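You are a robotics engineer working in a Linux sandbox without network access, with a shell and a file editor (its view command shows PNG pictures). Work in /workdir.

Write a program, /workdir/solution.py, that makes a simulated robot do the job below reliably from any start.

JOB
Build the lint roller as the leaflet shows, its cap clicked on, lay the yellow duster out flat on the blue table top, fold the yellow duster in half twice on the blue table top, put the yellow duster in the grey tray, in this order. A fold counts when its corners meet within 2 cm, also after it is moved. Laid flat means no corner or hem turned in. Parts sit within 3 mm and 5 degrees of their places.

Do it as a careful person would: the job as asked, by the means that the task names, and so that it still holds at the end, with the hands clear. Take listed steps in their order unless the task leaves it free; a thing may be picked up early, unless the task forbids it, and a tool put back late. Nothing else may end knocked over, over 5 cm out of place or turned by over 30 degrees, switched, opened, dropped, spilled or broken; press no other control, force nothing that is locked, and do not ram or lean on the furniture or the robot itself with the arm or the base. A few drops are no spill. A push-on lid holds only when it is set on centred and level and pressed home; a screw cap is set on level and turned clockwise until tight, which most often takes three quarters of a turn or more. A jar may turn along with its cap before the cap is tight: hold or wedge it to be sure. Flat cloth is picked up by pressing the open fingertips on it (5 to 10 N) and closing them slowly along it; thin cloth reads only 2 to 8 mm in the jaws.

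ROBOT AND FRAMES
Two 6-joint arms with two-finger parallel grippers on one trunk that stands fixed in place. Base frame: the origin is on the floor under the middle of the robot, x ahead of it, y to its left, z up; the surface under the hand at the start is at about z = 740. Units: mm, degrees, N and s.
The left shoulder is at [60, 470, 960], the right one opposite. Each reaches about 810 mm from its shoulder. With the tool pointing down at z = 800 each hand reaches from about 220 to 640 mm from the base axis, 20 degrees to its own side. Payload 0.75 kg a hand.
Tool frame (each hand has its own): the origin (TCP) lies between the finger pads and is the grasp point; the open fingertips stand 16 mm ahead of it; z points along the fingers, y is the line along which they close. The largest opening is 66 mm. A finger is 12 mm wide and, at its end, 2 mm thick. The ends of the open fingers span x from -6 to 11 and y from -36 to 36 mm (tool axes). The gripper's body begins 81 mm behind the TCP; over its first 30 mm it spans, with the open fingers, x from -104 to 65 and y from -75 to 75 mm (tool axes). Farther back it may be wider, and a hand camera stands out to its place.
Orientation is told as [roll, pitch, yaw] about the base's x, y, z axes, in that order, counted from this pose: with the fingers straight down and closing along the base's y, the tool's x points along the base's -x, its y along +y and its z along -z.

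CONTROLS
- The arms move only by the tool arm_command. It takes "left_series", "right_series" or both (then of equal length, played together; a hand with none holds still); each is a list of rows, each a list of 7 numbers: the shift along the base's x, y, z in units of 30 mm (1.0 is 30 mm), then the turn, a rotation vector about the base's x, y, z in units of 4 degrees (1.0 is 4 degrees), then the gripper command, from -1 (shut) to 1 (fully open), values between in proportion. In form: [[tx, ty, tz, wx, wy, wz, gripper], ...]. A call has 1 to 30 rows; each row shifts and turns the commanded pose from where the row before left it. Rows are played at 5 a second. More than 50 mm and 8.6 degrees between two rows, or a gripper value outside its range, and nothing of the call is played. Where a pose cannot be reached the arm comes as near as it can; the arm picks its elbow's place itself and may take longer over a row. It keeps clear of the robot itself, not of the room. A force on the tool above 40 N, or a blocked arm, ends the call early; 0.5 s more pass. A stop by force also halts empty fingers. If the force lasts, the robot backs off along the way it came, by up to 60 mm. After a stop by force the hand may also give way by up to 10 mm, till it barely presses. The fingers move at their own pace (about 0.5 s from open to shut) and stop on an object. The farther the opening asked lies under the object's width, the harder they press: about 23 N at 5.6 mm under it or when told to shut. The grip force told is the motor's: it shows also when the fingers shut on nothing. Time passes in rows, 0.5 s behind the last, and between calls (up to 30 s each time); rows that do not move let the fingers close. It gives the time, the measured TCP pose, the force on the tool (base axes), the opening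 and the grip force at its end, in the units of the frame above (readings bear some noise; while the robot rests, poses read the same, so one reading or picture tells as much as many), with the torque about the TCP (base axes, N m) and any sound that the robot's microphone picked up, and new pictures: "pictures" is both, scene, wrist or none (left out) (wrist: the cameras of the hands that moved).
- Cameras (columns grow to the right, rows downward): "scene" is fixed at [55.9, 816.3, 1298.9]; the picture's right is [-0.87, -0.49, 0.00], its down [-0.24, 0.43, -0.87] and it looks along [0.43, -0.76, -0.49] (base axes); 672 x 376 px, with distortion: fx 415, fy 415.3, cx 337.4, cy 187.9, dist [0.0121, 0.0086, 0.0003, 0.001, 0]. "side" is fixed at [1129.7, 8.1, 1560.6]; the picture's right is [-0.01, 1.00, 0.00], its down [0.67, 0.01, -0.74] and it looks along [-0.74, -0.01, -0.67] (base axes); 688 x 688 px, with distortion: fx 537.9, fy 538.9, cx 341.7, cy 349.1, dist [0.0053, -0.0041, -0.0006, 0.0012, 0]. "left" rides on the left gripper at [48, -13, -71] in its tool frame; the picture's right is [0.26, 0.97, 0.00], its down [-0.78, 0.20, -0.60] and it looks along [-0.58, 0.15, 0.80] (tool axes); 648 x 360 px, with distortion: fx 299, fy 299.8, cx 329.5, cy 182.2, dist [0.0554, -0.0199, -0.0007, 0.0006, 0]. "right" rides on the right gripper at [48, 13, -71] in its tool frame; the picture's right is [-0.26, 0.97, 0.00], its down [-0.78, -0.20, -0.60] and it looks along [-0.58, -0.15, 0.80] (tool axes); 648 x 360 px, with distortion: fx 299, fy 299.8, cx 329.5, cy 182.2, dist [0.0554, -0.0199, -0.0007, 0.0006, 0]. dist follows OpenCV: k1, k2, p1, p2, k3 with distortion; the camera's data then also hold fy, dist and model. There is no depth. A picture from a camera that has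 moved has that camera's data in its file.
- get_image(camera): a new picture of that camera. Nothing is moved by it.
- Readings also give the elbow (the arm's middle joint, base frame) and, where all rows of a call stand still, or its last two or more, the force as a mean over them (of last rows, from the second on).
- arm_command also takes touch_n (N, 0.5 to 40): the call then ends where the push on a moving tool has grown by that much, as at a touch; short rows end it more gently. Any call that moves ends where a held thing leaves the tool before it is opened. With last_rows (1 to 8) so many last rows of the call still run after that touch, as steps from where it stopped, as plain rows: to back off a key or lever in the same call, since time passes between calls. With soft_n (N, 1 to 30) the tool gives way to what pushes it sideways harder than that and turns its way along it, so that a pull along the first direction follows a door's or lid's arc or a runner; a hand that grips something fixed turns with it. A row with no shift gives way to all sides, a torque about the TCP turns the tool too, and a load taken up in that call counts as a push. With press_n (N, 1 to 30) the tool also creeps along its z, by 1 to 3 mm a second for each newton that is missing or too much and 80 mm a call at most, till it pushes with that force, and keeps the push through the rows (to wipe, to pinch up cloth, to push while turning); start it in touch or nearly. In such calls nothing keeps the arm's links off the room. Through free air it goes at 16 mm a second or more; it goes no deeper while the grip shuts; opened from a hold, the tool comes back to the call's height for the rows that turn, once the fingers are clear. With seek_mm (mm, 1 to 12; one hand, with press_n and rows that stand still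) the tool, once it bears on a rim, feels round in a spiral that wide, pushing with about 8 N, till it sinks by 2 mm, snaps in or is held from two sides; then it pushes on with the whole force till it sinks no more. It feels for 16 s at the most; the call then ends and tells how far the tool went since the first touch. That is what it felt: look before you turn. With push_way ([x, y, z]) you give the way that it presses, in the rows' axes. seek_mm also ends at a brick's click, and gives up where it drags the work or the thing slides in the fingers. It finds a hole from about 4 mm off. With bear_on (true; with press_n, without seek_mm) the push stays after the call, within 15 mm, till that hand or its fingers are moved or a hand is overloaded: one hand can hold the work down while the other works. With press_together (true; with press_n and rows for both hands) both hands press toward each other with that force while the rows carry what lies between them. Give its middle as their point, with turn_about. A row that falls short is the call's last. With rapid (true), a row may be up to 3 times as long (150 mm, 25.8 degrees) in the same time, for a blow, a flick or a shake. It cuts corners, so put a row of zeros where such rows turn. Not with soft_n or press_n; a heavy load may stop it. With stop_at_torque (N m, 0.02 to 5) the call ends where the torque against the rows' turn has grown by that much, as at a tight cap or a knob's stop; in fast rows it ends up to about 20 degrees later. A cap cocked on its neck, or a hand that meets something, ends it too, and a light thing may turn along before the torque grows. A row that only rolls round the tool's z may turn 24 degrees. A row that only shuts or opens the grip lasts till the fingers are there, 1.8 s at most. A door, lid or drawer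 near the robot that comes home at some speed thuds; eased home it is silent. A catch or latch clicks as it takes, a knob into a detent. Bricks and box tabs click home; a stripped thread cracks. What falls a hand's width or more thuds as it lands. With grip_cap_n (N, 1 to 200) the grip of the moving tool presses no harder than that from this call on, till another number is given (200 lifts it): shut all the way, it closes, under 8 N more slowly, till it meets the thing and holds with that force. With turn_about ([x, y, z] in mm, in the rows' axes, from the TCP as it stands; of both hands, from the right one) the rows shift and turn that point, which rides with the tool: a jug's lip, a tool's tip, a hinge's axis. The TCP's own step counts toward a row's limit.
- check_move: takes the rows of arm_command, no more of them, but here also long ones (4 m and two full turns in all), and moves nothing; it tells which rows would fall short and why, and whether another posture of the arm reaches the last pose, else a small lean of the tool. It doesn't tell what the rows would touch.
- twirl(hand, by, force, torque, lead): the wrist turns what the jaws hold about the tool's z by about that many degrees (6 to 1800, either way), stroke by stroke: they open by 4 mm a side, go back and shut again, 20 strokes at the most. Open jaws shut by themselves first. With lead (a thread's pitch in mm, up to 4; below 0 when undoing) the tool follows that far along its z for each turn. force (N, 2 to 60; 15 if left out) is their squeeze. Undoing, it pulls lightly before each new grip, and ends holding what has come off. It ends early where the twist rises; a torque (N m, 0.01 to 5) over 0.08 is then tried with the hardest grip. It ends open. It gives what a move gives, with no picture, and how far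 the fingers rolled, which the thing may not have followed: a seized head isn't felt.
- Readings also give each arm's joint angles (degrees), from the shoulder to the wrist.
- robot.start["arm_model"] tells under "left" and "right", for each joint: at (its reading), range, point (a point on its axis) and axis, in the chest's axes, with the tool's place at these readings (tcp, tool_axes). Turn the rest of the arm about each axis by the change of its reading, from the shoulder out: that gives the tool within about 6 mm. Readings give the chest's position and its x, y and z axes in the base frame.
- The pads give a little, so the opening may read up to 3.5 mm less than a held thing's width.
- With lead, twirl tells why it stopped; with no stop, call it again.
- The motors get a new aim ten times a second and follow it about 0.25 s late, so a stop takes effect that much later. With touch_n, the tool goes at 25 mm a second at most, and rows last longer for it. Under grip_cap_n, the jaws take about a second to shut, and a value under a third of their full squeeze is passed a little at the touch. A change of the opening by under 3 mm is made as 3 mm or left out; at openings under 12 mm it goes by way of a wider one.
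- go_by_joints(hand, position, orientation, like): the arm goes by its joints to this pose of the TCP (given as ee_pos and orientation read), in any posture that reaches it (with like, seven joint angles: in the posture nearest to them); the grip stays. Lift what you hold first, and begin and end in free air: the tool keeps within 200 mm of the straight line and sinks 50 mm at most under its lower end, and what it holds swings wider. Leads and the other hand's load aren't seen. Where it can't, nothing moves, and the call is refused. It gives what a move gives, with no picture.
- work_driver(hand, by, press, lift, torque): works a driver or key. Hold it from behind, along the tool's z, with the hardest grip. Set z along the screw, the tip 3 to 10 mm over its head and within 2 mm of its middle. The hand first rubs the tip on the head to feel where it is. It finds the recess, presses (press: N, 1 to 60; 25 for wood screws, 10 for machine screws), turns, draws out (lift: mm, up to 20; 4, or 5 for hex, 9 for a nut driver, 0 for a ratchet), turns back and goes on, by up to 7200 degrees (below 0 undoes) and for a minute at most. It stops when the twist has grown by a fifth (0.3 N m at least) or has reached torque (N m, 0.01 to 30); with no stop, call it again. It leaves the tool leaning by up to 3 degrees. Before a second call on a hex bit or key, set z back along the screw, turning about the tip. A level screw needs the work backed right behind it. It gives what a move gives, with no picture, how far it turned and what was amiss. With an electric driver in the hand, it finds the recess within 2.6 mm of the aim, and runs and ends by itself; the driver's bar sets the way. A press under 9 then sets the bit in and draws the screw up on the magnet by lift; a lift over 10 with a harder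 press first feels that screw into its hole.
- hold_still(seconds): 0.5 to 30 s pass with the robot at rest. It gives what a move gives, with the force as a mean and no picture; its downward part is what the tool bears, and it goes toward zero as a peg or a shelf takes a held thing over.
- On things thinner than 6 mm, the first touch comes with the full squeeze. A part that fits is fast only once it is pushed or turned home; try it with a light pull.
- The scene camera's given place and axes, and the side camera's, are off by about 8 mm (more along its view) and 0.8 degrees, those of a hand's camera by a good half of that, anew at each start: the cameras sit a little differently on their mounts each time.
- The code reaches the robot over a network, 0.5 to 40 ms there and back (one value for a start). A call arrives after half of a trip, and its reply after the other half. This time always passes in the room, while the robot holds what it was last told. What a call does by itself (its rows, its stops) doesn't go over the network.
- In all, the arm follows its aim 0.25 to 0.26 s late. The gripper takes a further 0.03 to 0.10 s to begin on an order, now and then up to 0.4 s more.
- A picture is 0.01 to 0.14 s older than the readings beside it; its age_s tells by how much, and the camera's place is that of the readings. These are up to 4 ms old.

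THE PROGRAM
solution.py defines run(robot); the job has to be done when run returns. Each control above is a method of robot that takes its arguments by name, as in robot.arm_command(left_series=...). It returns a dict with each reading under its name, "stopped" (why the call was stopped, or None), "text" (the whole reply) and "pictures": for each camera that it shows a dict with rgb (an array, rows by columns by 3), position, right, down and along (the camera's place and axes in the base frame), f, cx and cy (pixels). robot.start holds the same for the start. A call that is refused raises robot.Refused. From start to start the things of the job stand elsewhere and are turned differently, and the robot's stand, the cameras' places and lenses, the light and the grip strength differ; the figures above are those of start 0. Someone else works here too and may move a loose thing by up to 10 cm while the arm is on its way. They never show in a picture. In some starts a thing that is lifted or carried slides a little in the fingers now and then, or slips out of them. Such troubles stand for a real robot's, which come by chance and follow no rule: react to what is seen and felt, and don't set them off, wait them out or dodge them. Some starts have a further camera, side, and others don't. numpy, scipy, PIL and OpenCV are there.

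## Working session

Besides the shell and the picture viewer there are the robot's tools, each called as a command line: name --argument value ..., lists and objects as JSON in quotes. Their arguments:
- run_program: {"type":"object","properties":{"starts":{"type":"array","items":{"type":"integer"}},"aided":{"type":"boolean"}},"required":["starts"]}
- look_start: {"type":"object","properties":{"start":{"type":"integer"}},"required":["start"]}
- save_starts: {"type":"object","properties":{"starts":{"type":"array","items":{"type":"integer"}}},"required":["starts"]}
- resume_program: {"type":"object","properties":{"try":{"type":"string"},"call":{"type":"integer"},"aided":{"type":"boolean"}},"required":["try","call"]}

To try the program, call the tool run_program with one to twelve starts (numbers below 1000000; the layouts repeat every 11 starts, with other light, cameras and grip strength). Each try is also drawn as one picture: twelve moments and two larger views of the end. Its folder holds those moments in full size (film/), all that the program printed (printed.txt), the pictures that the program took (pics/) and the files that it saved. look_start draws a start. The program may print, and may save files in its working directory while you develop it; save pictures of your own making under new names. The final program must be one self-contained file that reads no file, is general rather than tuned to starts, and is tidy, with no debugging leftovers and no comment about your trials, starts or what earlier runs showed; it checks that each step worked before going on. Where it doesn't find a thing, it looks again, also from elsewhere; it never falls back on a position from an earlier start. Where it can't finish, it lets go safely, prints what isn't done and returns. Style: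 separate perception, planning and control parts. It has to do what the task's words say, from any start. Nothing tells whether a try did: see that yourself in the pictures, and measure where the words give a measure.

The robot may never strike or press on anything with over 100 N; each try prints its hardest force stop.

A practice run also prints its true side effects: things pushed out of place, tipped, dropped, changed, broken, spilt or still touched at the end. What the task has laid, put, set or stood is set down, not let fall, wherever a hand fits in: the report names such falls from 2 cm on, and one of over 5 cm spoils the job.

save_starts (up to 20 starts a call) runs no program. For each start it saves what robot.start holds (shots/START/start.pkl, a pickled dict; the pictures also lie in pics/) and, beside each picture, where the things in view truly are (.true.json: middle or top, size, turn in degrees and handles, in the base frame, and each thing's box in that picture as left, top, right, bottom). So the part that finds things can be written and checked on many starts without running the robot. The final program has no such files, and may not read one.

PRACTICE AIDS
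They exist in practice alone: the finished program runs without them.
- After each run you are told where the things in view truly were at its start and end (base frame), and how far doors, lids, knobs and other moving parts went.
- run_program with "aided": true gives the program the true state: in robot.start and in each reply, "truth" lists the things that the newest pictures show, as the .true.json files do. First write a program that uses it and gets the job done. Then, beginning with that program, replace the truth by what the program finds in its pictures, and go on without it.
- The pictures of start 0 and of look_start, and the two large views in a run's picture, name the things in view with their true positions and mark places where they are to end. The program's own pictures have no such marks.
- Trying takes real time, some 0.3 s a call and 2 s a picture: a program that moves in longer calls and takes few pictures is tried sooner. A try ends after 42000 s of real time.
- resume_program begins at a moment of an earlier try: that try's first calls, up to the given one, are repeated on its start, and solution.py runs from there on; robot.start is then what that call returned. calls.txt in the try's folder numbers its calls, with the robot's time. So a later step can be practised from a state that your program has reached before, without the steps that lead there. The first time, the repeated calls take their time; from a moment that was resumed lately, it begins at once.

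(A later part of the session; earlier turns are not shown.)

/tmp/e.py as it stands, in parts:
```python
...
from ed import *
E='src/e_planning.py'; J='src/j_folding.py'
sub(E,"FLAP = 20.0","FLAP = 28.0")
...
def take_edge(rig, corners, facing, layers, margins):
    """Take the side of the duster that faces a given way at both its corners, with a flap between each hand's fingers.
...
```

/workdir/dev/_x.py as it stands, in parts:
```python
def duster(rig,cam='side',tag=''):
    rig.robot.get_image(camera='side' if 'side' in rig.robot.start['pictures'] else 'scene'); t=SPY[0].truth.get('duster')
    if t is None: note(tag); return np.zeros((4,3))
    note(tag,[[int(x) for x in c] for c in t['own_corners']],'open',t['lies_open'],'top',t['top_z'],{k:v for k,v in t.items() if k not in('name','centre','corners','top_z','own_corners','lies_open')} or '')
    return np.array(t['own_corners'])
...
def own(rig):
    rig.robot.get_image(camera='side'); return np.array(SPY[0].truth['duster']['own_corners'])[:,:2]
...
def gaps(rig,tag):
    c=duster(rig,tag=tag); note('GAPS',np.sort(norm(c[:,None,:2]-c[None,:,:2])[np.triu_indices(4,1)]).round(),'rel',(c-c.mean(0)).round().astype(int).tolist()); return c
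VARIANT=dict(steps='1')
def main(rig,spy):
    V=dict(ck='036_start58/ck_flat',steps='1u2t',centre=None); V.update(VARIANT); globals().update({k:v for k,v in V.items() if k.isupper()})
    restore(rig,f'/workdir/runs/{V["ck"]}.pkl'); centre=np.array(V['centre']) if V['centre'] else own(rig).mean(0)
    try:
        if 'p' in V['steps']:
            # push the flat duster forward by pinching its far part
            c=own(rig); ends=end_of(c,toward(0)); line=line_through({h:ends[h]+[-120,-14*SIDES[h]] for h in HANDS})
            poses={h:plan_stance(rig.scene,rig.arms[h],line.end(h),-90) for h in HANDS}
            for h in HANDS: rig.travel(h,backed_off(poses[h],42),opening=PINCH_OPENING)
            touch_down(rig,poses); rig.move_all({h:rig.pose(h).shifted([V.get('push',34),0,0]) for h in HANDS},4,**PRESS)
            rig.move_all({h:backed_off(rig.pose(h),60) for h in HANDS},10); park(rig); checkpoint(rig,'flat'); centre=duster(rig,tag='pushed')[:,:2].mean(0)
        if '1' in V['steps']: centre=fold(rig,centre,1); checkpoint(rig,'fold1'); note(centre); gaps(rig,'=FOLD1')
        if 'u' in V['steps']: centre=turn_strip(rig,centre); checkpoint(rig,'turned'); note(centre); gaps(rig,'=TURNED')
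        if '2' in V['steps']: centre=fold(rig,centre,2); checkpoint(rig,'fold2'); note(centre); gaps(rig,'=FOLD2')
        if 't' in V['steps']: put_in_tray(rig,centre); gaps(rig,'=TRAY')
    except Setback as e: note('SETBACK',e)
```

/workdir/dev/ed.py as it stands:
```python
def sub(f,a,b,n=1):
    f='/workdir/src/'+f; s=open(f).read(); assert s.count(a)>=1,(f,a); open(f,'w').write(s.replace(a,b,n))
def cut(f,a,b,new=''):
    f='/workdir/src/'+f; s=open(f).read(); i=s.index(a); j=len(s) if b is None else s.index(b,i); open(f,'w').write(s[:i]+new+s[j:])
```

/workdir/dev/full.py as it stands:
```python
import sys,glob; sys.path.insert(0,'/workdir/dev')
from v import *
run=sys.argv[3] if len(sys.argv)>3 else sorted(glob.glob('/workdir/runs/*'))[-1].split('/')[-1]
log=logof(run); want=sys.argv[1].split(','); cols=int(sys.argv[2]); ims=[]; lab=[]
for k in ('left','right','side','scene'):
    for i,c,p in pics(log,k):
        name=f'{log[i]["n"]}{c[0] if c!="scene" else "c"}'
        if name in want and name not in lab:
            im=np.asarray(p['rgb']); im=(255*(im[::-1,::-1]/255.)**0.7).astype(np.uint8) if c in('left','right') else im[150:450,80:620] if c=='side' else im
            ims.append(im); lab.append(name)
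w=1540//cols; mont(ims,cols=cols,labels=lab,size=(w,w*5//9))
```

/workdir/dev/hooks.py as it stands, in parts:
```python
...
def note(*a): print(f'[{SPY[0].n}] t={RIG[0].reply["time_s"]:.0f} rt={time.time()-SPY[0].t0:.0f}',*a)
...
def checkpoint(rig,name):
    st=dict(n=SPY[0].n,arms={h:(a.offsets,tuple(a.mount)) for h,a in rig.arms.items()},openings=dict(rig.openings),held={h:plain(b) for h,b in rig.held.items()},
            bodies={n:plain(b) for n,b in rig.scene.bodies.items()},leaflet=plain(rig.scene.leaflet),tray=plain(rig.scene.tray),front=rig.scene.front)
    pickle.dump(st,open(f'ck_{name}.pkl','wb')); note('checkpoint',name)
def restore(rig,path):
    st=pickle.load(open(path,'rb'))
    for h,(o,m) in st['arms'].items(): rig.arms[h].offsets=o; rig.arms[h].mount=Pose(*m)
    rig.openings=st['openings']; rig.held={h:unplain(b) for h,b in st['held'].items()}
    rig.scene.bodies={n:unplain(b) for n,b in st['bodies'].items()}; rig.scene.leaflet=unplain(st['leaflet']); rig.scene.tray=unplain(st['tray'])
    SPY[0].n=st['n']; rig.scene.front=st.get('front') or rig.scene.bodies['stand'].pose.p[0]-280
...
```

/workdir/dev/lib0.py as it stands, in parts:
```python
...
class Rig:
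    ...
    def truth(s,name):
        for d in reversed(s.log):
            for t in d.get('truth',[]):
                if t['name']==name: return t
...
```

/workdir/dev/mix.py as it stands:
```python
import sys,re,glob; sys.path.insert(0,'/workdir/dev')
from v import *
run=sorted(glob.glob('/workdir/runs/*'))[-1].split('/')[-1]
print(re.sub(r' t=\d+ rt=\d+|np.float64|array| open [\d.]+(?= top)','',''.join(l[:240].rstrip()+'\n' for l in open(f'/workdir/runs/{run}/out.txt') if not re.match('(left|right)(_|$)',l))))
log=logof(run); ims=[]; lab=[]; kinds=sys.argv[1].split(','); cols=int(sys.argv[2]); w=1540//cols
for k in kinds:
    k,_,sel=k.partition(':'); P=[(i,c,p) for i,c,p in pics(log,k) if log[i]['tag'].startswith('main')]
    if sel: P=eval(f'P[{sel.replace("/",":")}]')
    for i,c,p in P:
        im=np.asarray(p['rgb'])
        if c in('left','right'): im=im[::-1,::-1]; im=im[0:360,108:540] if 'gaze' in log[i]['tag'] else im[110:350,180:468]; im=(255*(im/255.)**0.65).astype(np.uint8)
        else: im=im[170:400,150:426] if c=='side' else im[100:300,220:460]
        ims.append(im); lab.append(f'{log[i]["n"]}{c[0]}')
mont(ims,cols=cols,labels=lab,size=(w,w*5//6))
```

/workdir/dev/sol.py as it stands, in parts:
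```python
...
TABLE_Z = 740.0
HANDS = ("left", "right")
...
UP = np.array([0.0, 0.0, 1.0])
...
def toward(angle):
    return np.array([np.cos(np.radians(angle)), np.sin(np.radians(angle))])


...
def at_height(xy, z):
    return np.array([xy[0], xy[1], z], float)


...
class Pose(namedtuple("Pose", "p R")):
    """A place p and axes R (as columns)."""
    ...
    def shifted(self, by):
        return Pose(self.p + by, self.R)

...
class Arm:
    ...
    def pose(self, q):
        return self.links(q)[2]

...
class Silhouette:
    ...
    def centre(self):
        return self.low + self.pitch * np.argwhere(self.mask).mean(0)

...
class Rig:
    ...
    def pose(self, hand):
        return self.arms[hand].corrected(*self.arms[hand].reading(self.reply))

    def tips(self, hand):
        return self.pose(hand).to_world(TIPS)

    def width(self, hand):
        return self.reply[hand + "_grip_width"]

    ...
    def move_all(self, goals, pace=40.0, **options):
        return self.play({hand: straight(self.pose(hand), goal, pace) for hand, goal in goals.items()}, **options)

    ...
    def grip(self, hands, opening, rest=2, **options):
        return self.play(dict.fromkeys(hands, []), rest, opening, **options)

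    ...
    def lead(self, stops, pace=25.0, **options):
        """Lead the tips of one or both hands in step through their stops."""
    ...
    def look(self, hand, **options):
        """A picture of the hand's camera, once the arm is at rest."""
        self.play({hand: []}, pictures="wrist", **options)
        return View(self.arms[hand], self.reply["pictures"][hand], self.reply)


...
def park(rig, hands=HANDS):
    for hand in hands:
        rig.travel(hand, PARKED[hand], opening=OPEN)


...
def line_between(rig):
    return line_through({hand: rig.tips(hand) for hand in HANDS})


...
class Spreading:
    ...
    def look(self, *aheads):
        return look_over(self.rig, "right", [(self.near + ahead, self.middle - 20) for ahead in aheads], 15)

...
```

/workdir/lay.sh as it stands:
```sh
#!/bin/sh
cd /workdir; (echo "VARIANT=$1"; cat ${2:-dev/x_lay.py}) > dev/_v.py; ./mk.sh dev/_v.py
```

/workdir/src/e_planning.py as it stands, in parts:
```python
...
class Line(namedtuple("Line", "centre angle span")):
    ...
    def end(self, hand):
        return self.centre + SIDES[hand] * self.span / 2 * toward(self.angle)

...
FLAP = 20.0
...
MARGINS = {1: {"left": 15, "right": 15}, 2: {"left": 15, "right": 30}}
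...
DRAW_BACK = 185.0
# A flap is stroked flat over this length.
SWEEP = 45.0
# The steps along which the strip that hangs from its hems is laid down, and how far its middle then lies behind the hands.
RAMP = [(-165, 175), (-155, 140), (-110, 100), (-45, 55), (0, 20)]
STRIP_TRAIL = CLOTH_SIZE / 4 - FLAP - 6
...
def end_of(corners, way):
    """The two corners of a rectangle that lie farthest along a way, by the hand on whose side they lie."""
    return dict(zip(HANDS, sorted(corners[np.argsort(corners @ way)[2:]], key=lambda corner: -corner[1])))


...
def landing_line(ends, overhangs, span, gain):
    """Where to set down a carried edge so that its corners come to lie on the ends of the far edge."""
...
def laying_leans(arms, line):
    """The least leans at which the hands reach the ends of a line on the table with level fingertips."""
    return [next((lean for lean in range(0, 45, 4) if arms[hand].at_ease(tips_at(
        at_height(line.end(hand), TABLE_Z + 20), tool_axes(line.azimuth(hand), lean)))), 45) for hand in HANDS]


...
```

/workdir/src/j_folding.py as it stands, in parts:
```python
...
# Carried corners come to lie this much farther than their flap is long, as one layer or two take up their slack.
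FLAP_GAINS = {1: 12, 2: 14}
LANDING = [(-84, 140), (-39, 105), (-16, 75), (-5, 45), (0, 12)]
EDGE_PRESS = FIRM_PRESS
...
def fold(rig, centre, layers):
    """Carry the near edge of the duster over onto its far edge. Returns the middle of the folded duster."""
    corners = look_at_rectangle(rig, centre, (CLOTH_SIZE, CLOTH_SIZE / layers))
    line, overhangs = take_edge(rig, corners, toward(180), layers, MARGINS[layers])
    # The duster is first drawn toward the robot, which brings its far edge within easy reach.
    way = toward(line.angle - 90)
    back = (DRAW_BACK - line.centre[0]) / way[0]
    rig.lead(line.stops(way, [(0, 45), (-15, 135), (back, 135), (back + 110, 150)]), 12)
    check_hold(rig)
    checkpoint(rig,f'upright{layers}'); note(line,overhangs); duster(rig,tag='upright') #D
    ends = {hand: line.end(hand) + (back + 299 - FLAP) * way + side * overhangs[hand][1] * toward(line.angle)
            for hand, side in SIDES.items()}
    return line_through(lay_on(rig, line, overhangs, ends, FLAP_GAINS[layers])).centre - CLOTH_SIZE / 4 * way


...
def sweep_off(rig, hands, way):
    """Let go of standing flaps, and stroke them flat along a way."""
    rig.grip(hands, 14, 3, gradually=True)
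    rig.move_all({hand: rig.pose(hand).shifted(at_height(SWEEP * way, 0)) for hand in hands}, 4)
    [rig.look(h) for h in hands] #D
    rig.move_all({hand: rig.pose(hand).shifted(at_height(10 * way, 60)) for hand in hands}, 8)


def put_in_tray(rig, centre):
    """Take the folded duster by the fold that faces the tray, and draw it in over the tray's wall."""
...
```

View /workdir/view/m.png

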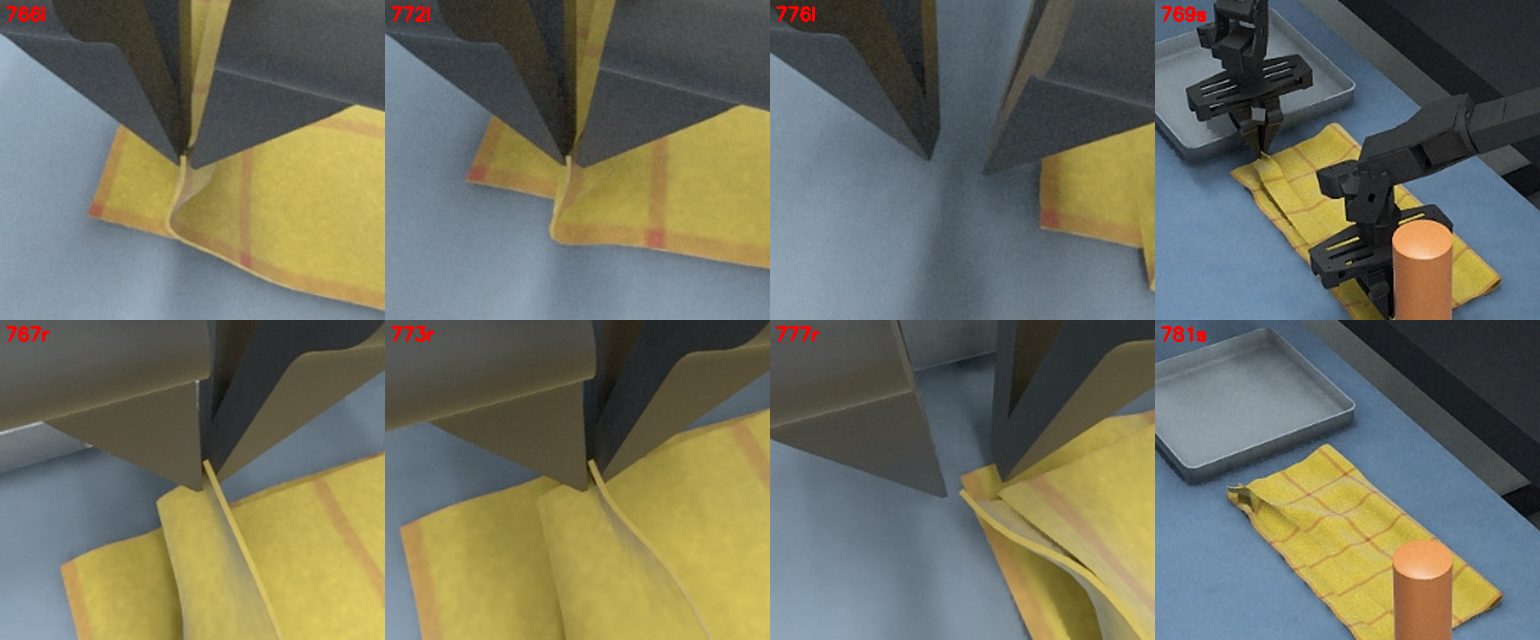

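```bash
cd /workdir; sed -i "s#E='src/e_planning.py'; J='src/j_folding.py'#E='e_planning.py'; J='j_folding.py'#" /tmp/e.py; python3 /tmp/e.py && cat > dev/x_g2.py <<'EOF'
def main(rig,spy):
    V=dict(ck='036_start58/ck_flat',layers=1,paths=[],take=1,release=(14,45,0)); V.update(VARIANT); globals().update({k:v for k,v in V.items() if k.isupper()})
    restore(rig,f'/workdir/runs/{V["ck"]}.pkl'); layers=V['layers']
    if V['take']:
        line,over=take_edge(rig,own(rig),toward(180),layers,MARGINS[layers]); way=toward(line.angle-90); back=(DRAW_BACK-line.centre[0])/way[0]
        rig.lead(line.stops(way,[(0,45),(-15,110),(back,110),(back+70,125)]),12); checkpoint(rig,'upright'); note('UP',line,over)
        flaps={h:over[h][0] for h in HANDS}; span=line.span; margins={h:over[h][1] for h in HANDS}
    else: flaps,margins,span=V['flaps'],V['margins'],V['span']
    def far():
        c=own(rig); return end_of(c[np.argsort(SPY[0].truth['duster']['own_corners'] and np.array(SPY[0].truth['duster']['own_corners'])[:,2])[:2]].repeat(1,0).tolist() and np.r_[c[FAR],c[FAR]-[300,0]],toward(0))
    FAR=np.argsort(-own(rig)[:,0])[:2]
    for k,P in enumerate(V['paths']):
        ends=far(); goal=landing_line(ends,{h:(flaps[h],margins[h]) for h in HANDS},span,0); way=toward(goal.angle-90)
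        def stops(steps):
            s=goal.stops(way,steps)
            return {h:[p.shifted([0,0,(FLAP-flaps[h])*min(hh/100,1)]) for p,(_,hh) in zip(s[h],steps)] for h in HANDS}
        rig.lead(stops([(-190,P[0][1])]),12); rig.lead(stops(P),V.get('pace',10),rest=1)
        [rig.look(h) for h in HANDS]; e=far()
        note('=LAND',P,'dragged',[((e[h]-ends[h])@way).round() for h in HANDS],'short',[((e[h]-rig.tips(h)[:2])@way-flaps[h]).round() for h in HANDS],'h',[round(rig.tips(h)[2]-740) for h in HANDS],[rig.width(h) for h in HANDS])
        if k<len(V['paths'])-1:
            goal=goal._replace(centre=line_between(rig).centre)
            rig.lead(stops([(-15,50),(-60,105),(-130,140),(-170,135)]),14)
            b=(DRAW_BACK-goal.centre[0])/way[0]; rig.lead(stops([(b,110),(b+70,115)]),14)
    o,s,dz=V['release']
    rig.grip(HANDS,o,3,gradually=True); [rig.look(h) for h in HANDS]
    rig.move_all({h:rig.pose(h).shifted(at_height(s*way,dz)) for h in HANDS},4); [rig.look(h) for h in HANDS]
    rig.move_all({h:rig.pose(h).shifted(at_height(10*way,60)) for h in HANDS},8); [rig.look(h) for h in HANDS]; park(rig); gaps(rig,'=FOLD'); checkpoint(rig,'fold')
EOF
./lay.sh "dict(paths=[[(-150,H),(-150+d,H),(-35,62),(-10,32),(6,10)] for H,d in ((125,50),(110,60),(95,70),(80,80),(110,60))])" dev/x_g2.py
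```

```text
built
```

resume_program --try "036_start58" --call 703 --aided true

```text
start 58: the program ran to its end; ended at 1100 s after 17 calls; force stops 0; side effects: none; picture: runs/075_start58/film.png
truly, at the start (base frame, mm): roller drum middle [322.0, 168.0, 784.0], turned -48.0 degrees; bearing ring middle [306.0, 338.0, 746.0], turned -147.0 degrees; fresh lint roll middle [402.0, 222.0, 790.0], turned 15.0 degrees; roller cover middle [610.0, 371.0, 802.0], turned -35.0 degrees; roller end cap middle [212.0, 192.0, 749.0], turned 137.0 degrees; yellow duster middle [517.0, -117.0, 762.0], its own corners [[605.0, -31.0, 768.0], [506.0, -91.0, 741.0], [398.0, -151.0, 741.0], [585.0, -128.0, 768.0]], 20% lying open; blue table top top [560.0, -45.0, 740.0], turned -90.0 degrees; tray top [390.0, -390.0, 744.0], turned -90.0 degrees; lint roller handle middle [490.0, 225.0, 849.0], turned -90.0 degrees
truly, at the end (base frame, mm): roller cover middle [488.0, 224.0, 903.0], turned 15.0 degrees; yellow duster middle [421.0, -48.0, 743.0], its own corners [[589.0, 126.0, 744.0], [574.0, -223.0, 743.0], [257.0, -226.0, 741.0], [268.0, 132.0, 741.0]], 90% lying open; blue table top top [560.0, -45.0, 740.0], turned -90.0 degrees; tray top [390.0, -390.0, 744.0], turned -90.0 degrees; grey tray middle [390.0, -390.0, 755.0], turned -90.0 degrees; lint roller handle middle [489.0, 225.0, 849.0], turned -90.0 degrees
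```

```bash
cd /workdir; python3 dev/mix.py left:-8/,right:-8/,side:-1/ 8 | grep -vE 'level|corner' | cut -c1-220
```

```text
[716] drawn ahead [[589, 126, 744], [574, -223, 743], [257, -226, 741], [268, 132, 741]] top 761.0
Traceback (most recent call last):
  File "solution.py", line 2491, in run
    try: main(rig,spy)
         ~~~~^^^^^^^^^
  File "solution.py", line 2529, in main
    line,over=take_edge(rig,own(rig),toward(180),layers,MARGINS[layers]); way=toward(line.angle-90); back=(DRAW_BACK-line.centre[0])/way[0]
              ~~~~~~~~~^^^^^^^^^^^^^^^^^^^^^^^^^^^^^^^^^^^^^^^^^^^^^^^^^
  File "solution.py", line 2283, in take_edge
  File "solution.py", line 2278, in plan
    return stance_at(rig, grip_line(ends, margins), inward, 1.5 * layers)
  File "solution.py", line 2250, in stance_at
    raise Setback("there is no room to take the duster's edge")
<run_path>.Setback: there is no room to take the duster's edge
```

View /workdir/view/m.png

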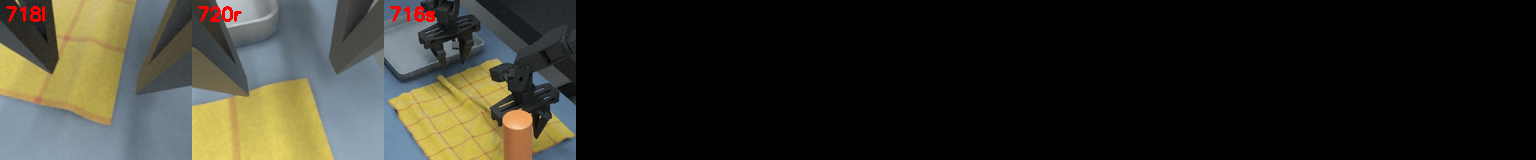

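```bash
cd /workdir; sed -i 's/^NEAREST_EDGE = 264.0/NEAREST_EDGE = 278.0/' src/e_planning.py; sed -i 's/if norm(shift) > 3:/if norm(shift) > 8:/' src/j_folding.py; ./lay.sh "dict(paths=[[(-150,H),(-150+d,H),(-35,62),(-10,32),(6,10)] for H,d in ((125,50),(110,60),(95,70),(80,80),(110,60))])" dev/x_g2.py
```

```text
built
```

resume_program --try "036_start58" --call 703 --aided true

```text
start 58: the program ran to its end; ended at 1241 s after 102 calls; force stops 0; side effects: none; picture: runs/076_start58/film.png
truly, at the start (base frame, mm): roller drum middle [322.0, 168.0, 784.0], turned -48.0 degrees; bearing ring middle [306.0, 338.0, 746.0], turned -147.0 degrees; fresh lint roll middle [402.0, 222.0, 790.0], turned 15.0 degrees; roller cover middle [610.0, 371.0, 802.0], turned -35.0 degrees; roller end cap middle [212.0, 192.0, 749.0], turned 137.0 degrees; yellow duster middle [517.0, -117.0, 762.0], its own corners [[605.0, -31.0, 768.0], [506.0, -91.0, 741.0], [398.0, -151.0, 741.0], [585.0, -128.0, 768.0]], 20% lying open; blue table top top [560.0, -45.0, 740.0], turned -90.0 degrees; tray top [390.0, -390.0, 744.0], turned -90.0 degrees; lint roller handle middle [490.0, 225.0, 849.0], turned -90.0 degrees
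truly, at the end (base frame, mm): roller cover middle [490.0, 226.0, 903.0], turned 44.0 degrees; yellow duster middle [389.0, -13.0, 743.0], its own corners [[492.0, 151.0, 743.0], [452.0, -197.0, 743.0], [460.0, -192.0, 747.0], [479.0, 152.0, 757.0]], 50% lying open; blue table top top [560.0, -45.0, 740.0], turned -90.0 degrees; tray top [390.0, -390.0, 744.0], turned -90.0 degrees; grey tray middle [390.0, -390.0, 755.0], turned -90.0 degrees; lint roller handle middle [490.0, 224.0, 849.0], turned -74.0 degrees
```

```bash
cd /workdir; python3 dev/mix.py left:-8/,right:-8/,side:-1/ 6 | grep -vE 'level|corner|^\[[0-9]+\]  *\[\[' | cut -c1-220
```

```text
[718] drawn ahead [[591, 126, 745], [574, -223, 743], [273, -223, 741], [280, 134, 741]] top 768.0
[743]   overhangs {'left': ([31.1, 18.7]), 'right': ([29.5, 15.6])} span 324
[744] pressed [281.9 115.3 741.8] [[593, 125, 745], [574, -223, 743], [273, -222, 741], [274, 137, 741]] top 763.0
[746]   gathered [2.3, 1.7] [([293.4, 115.6, 741.9]), ([ 289.4, -209.5,  741.3])]
[753] shut [295.  116.6 751.3] [[597, 126, 745], [574, -223, 743], [297, -215, 770], [296, 133, 750]] top 771.0
[754] checkpoint upright
[754] UP Line(centre=([293.1, -46. ]), angle=(89.33933461076968), span=(324.2829561913066)) {'left': ([31.1, 18.7]), 'right': ([29.5, 15.6])}
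[761] =LAND [(-150, 125), (-100, 125), (-35, 62), (-10, 32), (6, 10)] dragged [(10.0), (-0.0)] short [(6.0), (-2.0)] h [9, 9] [2.3, 1.7]
[769] =LAND [(-150, 110), (-90, 110), (-35, 62), (-10, 32), (6, 10)] dragged [(8.0), (0.0)] short [(4.0), (-6.0)] h [8, 7] [2.3, 1.7]
[777] =LAND [(-150, 95), (-80, 95), (-35, 62), (-10, 32), (6, 10)] dragged [(9.0), (0.0)] short [(3.0), (-5.0)] h [8, 7] [2.3, 1.7]
[785] =LAND [(-150, 80), (-70, 80), (-35, 62), (-10, 32), (6, 10)] dragged [(8.0), (2.0)] short [(4.0), (-5.0)] h [8, 8] [2.3, 1.7]
[793] =LAND [(-150, 110), (-90, 110), (-35, 62), (-10, 32), (6, 10)] dragged [(10.0), (0.0)] short [(6.0), (-6.0)] h [8, 8] [2.3, 1.7]
[805] =FOLD [[492, 151, 743], [452, -197, 743], [460, -192, 747], [479, 152, 757]] top 759.0
[805] GAPS [  9.  13. 344. 345. 350. 350.] rel [[21, 172, -4], [-19, -176, -4], [-11, -170, 0], [8, 174, 10]]
[805] checkpoint fold
```

View /workdir/view/m.png

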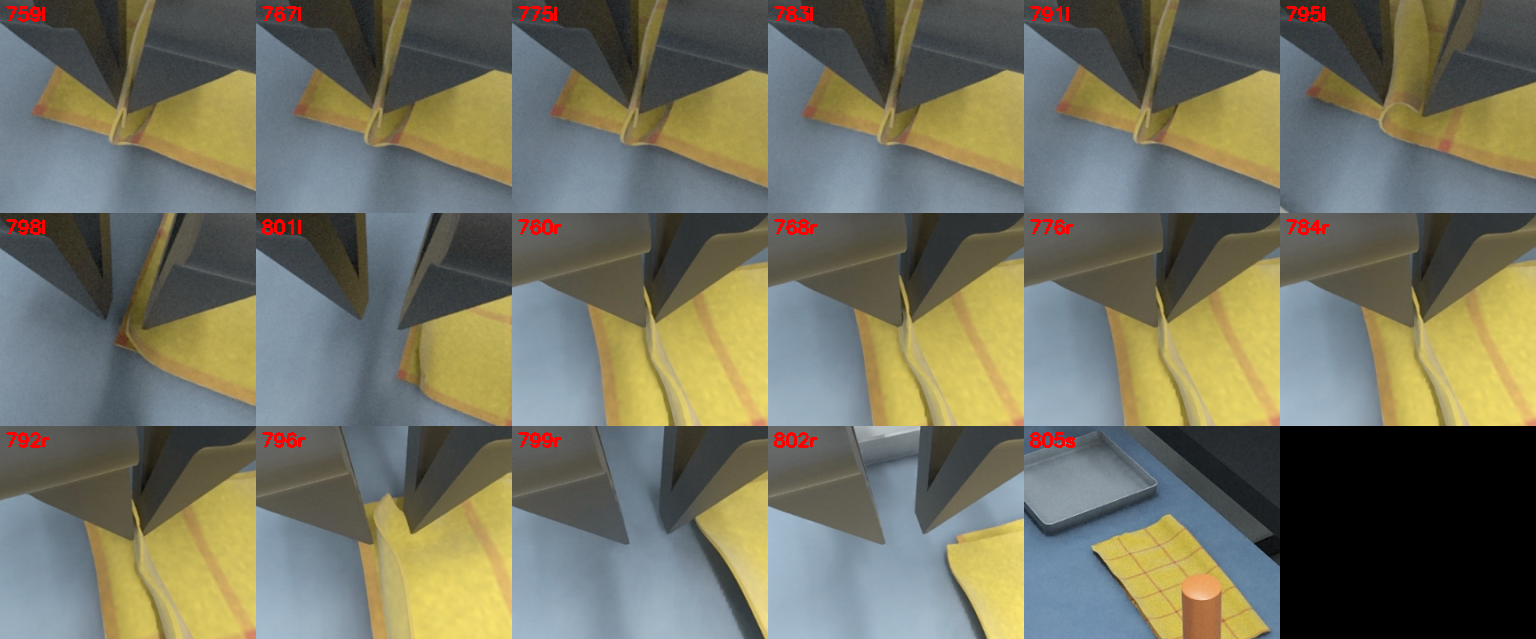

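```bash
cd /workdir; cat > /tmp/e.py <<'EOF'
import sys; sys.path.insert(0,'dev')
from ed import *
E='e_planning.py'; J='j_folding.py'
sub(J,"FLAP_GAINS = {1: 12, 2: 14}","FLAP_GAINS = {1: 2, 2: 4}")
sub(J,"LANDING = [(-84, 140), (-39, 105), (-16, 75), (-5, 45), (0, 12)]","LANDING = [(-105, 104), (-50, 64), (-20, 34), (0, 11)]")
sub(J,"[(0, 45), (-15, 135), (back, 135), (back + 110, 150)]","[(0, 45), (-15, 110), (back, 110), (back + 90, 118)]")
sub(J,"(back + 299 - FLAP)","(back + 312 - FLAP)")
sub(E,"SWEEP = 45.0","SWEEP = 58.0")
sub(E,"RAMP = [(-165, 175), (-155, 140), (-110, 100), (-45, 55), (0, 20)]","RAMP = [(-165, 175), (-155, 140), (-115, 95), (-50, 45), (0, 13)]")
sub(E,"at_height(line.end(hand), TABLE_Z + 20), tool_axes","at_height(line.end(hand) + SWEEP / 2 * toward(line.angle - 90), TABLE_Z + 10), tool_axes")
sub(J,'''    rig.move_all({hand: rig.pose(hand).shifted(at_height(SWEEP * way, 0)) for hand in hands}, 4)
    [rig.look(h) for h in hands] #D
    rig.move_all({hand: rig.pose(hand).shifted(at_height(10 * way, 60)) for hand in hands}, 8)
''','''    [rig.look(h) for h in hands] #D
    for shift, pace in ((at_height(SWEEP * way, 0), 4), (60 * UP, 10)):
        rig.lead({hand: [Pose(rig.tips(hand) + shift, rig.pose(hand).R)] for hand in hands}, pace, rest=0)
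        [rig.look(h) for h in hands]; note('  swept',[rig.tips(h) for h in hands]) #D
''')
EOF
python3 /tmp/e.py;  ./lay.sh "dict(steps='1u2t')" dev/x_n1.py
```

```text
built
```

resume_program --try "036_start58" --call 703 --aided true

```text
start 58: the program ran to its end; ended at 1262 s after 134 calls; force stops 0; side effects: lr duster is still touched; picture: runs/077_start58/film.png
truly, at the start (base frame, mm): roller drum middle [322.0, 168.0, 784.0], turned -48.0 degrees; bearing ring middle [306.0, 338.0, 746.0], turned -147.0 degrees; fresh lint roll middle [402.0, 222.0, 790.0], turned 15.0 degrees; roller cover middle [610.0, 371.0, 802.0], turned -35.0 degrees; roller end cap middle [212.0, 192.0, 749.0], turned 137.0 degrees; yellow duster middle [517.0, -117.0, 762.0], its own corners [[605.0, -31.0, 768.0], [506.0, -91.0, 741.0], [398.0, -151.0, 741.0], [585.0, -128.0, 768.0]], 20% lying open; blue table top top [560.0, -45.0, 740.0], turned -90.0 degrees; tray top [390.0, -390.0, 744.0], turned -90.0 degrees; lint roller handle middle [490.0, 225.0, 849.0], turned -90.0 degrees
truly, at the end (base frame, mm): roller cover middle [488.0, 224.0, 903.0], turned 15.0 degrees; yellow duster middle [379.0, -148.0, 752.0], its own corners [[238.0, -55.0, 767.0], [571.0, -86.0, 764.0], [455.0, -209.0, 748.0], [257.0, -58.0, 769.0]], 47% lying open; blue table top top [560.0, -45.0, 740.0], turned -90.0 degrees; tray top [390.0, -390.0, 744.0], turned -90.0 degrees; lint roller handle middle [489.0, 225.0, 849.0], turned -90.0 degrees; grey tray middle [390.0, -390.0, 755.0], turned -90.0 degrees; leaflet middle [764.0, 308.0, 873.0], turned -91.0 degrees
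```

```bash
cd /workdir; python3 dev/mix.py side:0/ 7 | grep -vE 'level|  corner|^\[[0-9]+\]  *\[\[|pressed|checkp' | cut -c1-200
```

```text
[711] RECT (350.0, 350.0) sides [348.4 351.  354.5 357.2] faults [1.8 4. ] [[582, 126, 746], [574, -223, 743], [222, -223, 741], [229, 133, 741]] top 749.0
[711] GAPS [349. 352. 353. 356. 496. 501.]
[721] drawn ahead [[595, 128, 744], [578, -222, 743], [277, -225, 741], [281, 132, 741]] top 769.0
[744]   overhangs {'left': ([28.9, 18.4]), 'right': ([29. , 15.6])} span 320
[747]   gathered [8.2, 2.0] [([291.3, 109.4, 742. ]), ([ 292.8, -211.2,  741.6])]
[754] shut [292.4 110.7 750.5] [[601, 127, 745], [578, -221, 743], [298, -227, 770], [294, 115, 752]] top 770.0
[755] Line(centre=([293.4, -49.6]), angle=(90.36082400317821), span=(320.2024265787646)) {'left': ([28.9, 18.4]), 'right': ([29. , 15.6])}
[756] upright [[480, 138, 745], [490, -209, 743], [284, -227, 870], [278, 112, 859]] top 870.0
[757]   far corner left [467.9 130. ] [484.4 131.6]
[758]   far corner right [ 486.6 -222.6] None
[760] landing [347.5 111.3 843.5] [ 348.3 -207.2  842.2] [[480, 138, 745], [490, -209, 743], [355, -223, 855], [349, 116, 844]] top 855.0
[761]   far corner left [484.4 131.6] [482.9 132.1]
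[762]   far corner right [ 485.1 -222.2] None
[764] landing [400.6 113.4 801.9] [ 403.8 -207.3  803.7] [[480, 138, 745], [490, -209, 743], [408, -223, 816], [402, 118, 803]] top 816.0
[765]   far corner left [482.9 132.1] [482.4 132.6]
[766]   far corner right [ 484.6 -221.7] [ 483.6 -216.2]
[768] landing [430.7 115.2 774.8] [ 430.4 -203.7  773.5] [[487, 138, 745], [489, -209, 743], [435, -219, 786], [432, 120, 776]] top 786.0
[769]   far corner left [482.4 132.6] [487.3 133.6]
[770]   far corner right [ 483.6 -216.2] [ 482.6 -216.7]
[772] landing [455.1 118.6 750.9] [ 451.9 -201.7  750.2] [[494, 143, 743], [493, -208, 743], [457, -217, 763], [456, 123, 752]] top 763.0
[774] landed [457.  117.1 751.4] [ 449.9 -203.4  748. ] [456.3 117.6] [ 451.8 -202.6] [[495, 142, 744], [493, -208, 743], [454, -219, 761], [458, 122, 753]] top 761.0
[782]   swept [([516. , 117.3, 749. ]), ([ 508.3, -202.7,  748.6])]
[785]   swept [([514.5, 118.6, 800.3]), ([ 509. , -203.9,  803.1])]
[787] [397.5 -42.1]
[788] =FOLD1 [[496, 143, 743], [493, -207, 743], [470, -217, 746], [476, 127, 753]] top 755.0
[788] GAPS [ 25.  26. 334. 344. 350. 361.] rel [[12, 182, -3], [9, -168, -3], [-14, -178, 0], [-8, 166, 7]]
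[795] RECT (350.0, 175.0) sides [177.8 362.1 171.3 360.2] faults [16.2  9.4] [[496, 143, 743], [493, -207, 743], [470, -217, 746], [476, 127, 753]] top 755.0
[795] GAPS [ 25.  26. 334. 344. 350. 361.]
[795] laying Line(centre=([405.6, -74.8]), angle=174, span=314.0) -4
[819]   overhangs {'left': ([28.4, 16.9]), 'right': ([24.7, 19.8])} span 317
[822]   gathered [2.6, 5.3] [([467.7, 120.9, 742.7]), ([ 457.7, -198.5,  742. ])]
[829] shut [466.2 121.3 743.6] [[470, 140, 752], [467, -203, 755], [460, -217, 753], [469, 124, 753]] top 755.0
[832] turned [[224, -214, 910], [561, -250, 921], [444, -227, 757], [242, -214, 917]] top 921.0
[837] laid [248.5 -61.2 759.4] [563.  -91.2 752.2] [[238, -55, 767], [571, -86, 764], [455, -209, 748], [257, -58, 769]] top 785.0
[837] LOST [2.6, 0.7]
[837] SETBACK the duster has slipped out of the fingers
```

View /workdir/view/m.png

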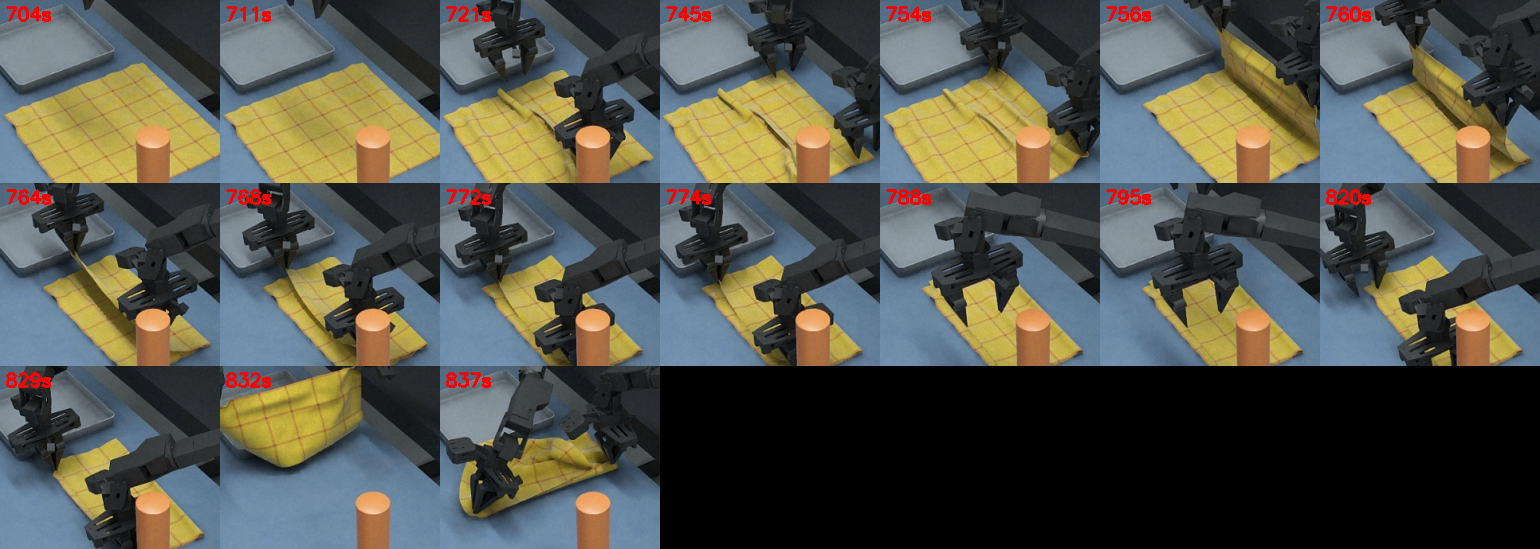

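```bash
cd /workdir; cat dev/v.py | head -40; python3 dev/full.py 775l,776r,778l,779r,783l,784r 2; grep -n "class View" -A62 src/b_vision.py
```

```text
import pickle,cv2,numpy as np,glob,sys
class Pic(dict):
    def __getitem__(s,k):
        v=dict.__getitem__(s,k)
        return cv2.imdecode(v,1) if k=='rgb' and np.ndim(v)<3 else v
def logof(run):
    log=pickle.load(open(glob.glob(f'/workdir/runs/{run}*/log.pkl')[0],'rb'))
    for d in log:
        if d.get('pictures'): d['pictures']={c:Pic(p) for c,p in d['pictures'].items()}
    return log
def pics(log,cam=None):
    return [(i,c,p) for i,d in enumerate(log) for c,p in d.get('pictures',{}).items() if cam is None or c==cam or (isinstance(cam,tuple) and c in cam)]
def mont(ims,name='m',cols=3,labels=None,size=None):
    ims=[np.ascontiguousarray(i).copy() for i in ims]
    if size is None: size=(ims[0].shape[1],ims[0].shape[0])
    ims=[cv2.resize(i,size,interpolation=cv2.INTER_AREA if i.shape[1]>size[0] else cv2.INTER_CUBIC) for i in ims]
    ims=[np.dstack([i]*3) if i.ndim==2 else i for i in ims]
    if labels is not None:
        for i,l in zip(ims,labels): cv2.putText(i,str(l),(5,20),0,0.6,(255,0,0),2)
    while len(ims)%cols: ims.append(np.zeros_like(ims[0]))
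    m=np.vstack([np.hstack(ims[i:i+cols]) for i in range(0,len(ims),cols)])
    cv2.imwrite(f'/workdir/view/{name}.png',m[...,::-1])
def view_of(d,h):
    import sol
    a=sol.Arm(h); a.offsets=d['arms'][h][0]; a.mount=sol.Pose(*d['arms'][h][1])
    return sol.View(a,d['pictures'][h],d)
def draw(v,bodies,scale=3,crop=None,others=(),flats=False):
    import sol
    im=cv2.resize(v.rgb,None,fx=scale,fy=scale,interpolation=cv2.INTER_CUBIC)
    im=(255*(im/255.)**0.7).astype(np.uint8)
    for b,c in zip(bodies,[(255,0,0),(0,255,0),(0,0,255),(255,255,0),(255,0,255)]):
        p,_=sol.outline(v,b,others,flats)
        for u in v.project(b.pose.to_world(p)): cv2.circle(im,tuple(int(x) for x in (u+.5)*scale),1,c,-1)
    im=im[::-1,::-1]
    if crop: im=im[crop[1]*scale:crop[3]*scale,crop[0]*scale:crop[2]*scale]
    return im
def ck(path):
    import sol
    st=pickle.load(open('/workdir/runs/'+path,'rb'))
    f=lambda x:(sol.Body(x[1],sol.Pose(*x[2])) if x[0]=='B' else sol.Pose(*x[1])) if isinstance(x,tuple) else x
23:class View:
24-    """A picture of a hand's camera, with the arm's readings at that moment."""
25-
26-    def __init__(self, arm, picture, reply):
27-        self.arm = arm
28-        self.q, self.told = arm.reading(reply)
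29-        self.opening = reply[arm.hand + "_grip_width"]
30-        self.play = np.zeros(6)
31-        self.rgb = np.asarray(picture["rgb"])
32-        self.smooth = cv2.GaussianBlur(self.rgb.astype(np.float32), (0, 0), 0.6)
33-        self.matrix = np.array([[picture["f"], 0, picture["cx"]],
34-                                [0, picture.get("fy", picture["f"]), picture["cy"]], [0, 0, 1.0]])
35-        self.distortion = np.array(picture.get("dist", np.zeros(5)), float)
36-        self.crispness = crispness(self.smooth)
37-        self.refresh()
38-
39-    def refresh(self):
40-        """Take the arm's newest calibration over."""
41-        self.tool = self.arm.corrected(self.q, self.told, self.play)
42-        self.camera = self.tool @ self.arm.mount
43-        self.free = np.zeros(self.rgb.shape[:2], bool)
44-        self.free[4:-3, 3:-3] = True
45-        self.mask_fingers(self.tool, self.opening)
46-
47-    def mask(self, blocks):
48-        """Leave out the pixels that convex blocks cover."""
49-        mask = np.zeros(self.free.shape, np.uint8)
50-        for block in blocks:
51-            ahead = block[self.camera.to_local(block)[:, 2] > 5]
52-            if len(ahead) >= 3:
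53-                corners = np.clip(self.project(ahead), -4e3, 4e3)
54-                cv2.fillConvexPoly(mask, cv2.convexHull(corners.astype(np.int32)), 1)
55-        self.free &= cv2.dilate(mask, np.ones((7, 7), np.uint8)) == 0
56-
57-    def mask_fingers(self, tool, opening):
58-        self.mask([tool.to_world(block) for block in finger_blocks(opening)])
59-
60-    def project(self, points, camera=None):
61-        local = (camera or self.camera).to_local(points)
62-        depth = np.maximum(local[..., 2], 1e-2)
63-        x, y = local[..., 0] / depth, local[..., 1] / depth
64-        k1, k2, p1, p2, k3 = self.distortion
65-        r2 = np.minimum(x * x + y * y, 1.8)
66-        gain = 1 + r2 * (k1 + r2 * (k2 + r2 * k3))
67-        xy = np.clip(x * y, -1, 1)
68-        u = x * gain + 2 * p1 * xy + p2 * (r2 + 2 * np.minimum(x * x, 2))
69-        v = y * gain + 2 * p2 * xy + p1 * (r2 + 2 * np.minimum(y * y, 2))
70-        return np.stack([u, v], -1) * np.diag(self.matrix)[:2] + self.matrix[:2, 2]
71-
72-    def rays(self, pixels):
73-        flat = cv2.undistortPoints(np.asarray(pixels, float).reshape(-1, 1, 2), self.matrix, self.distortion)
74-        return unit(np.column_stack([flat.reshape(-1, 2), np.ones(len(flat))]) @ self.camera.R.T)
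75-
76-    def on_level(self, pixels, z):
77-        """Where the pixels' rays meet the level z."""
78-        rays = self.rays(pixels)
79-        return self.camera.p + rays * ((z - self.camera.p[2]) / np.minimum(rays[:, 2], -0.05))[:, None]
80-
81-    def sample(self, image, pixels):
82-        """The image's values at the pixels (rows by columns by 2), zero outside."""
83-        pixels = np.clip(pixels, -50, 2000).astype(np.float32)
84-        return cv2.remap(image, pixels[..., 0], pixels[..., 1], cv2.INTER_LINEAR)
85-
```

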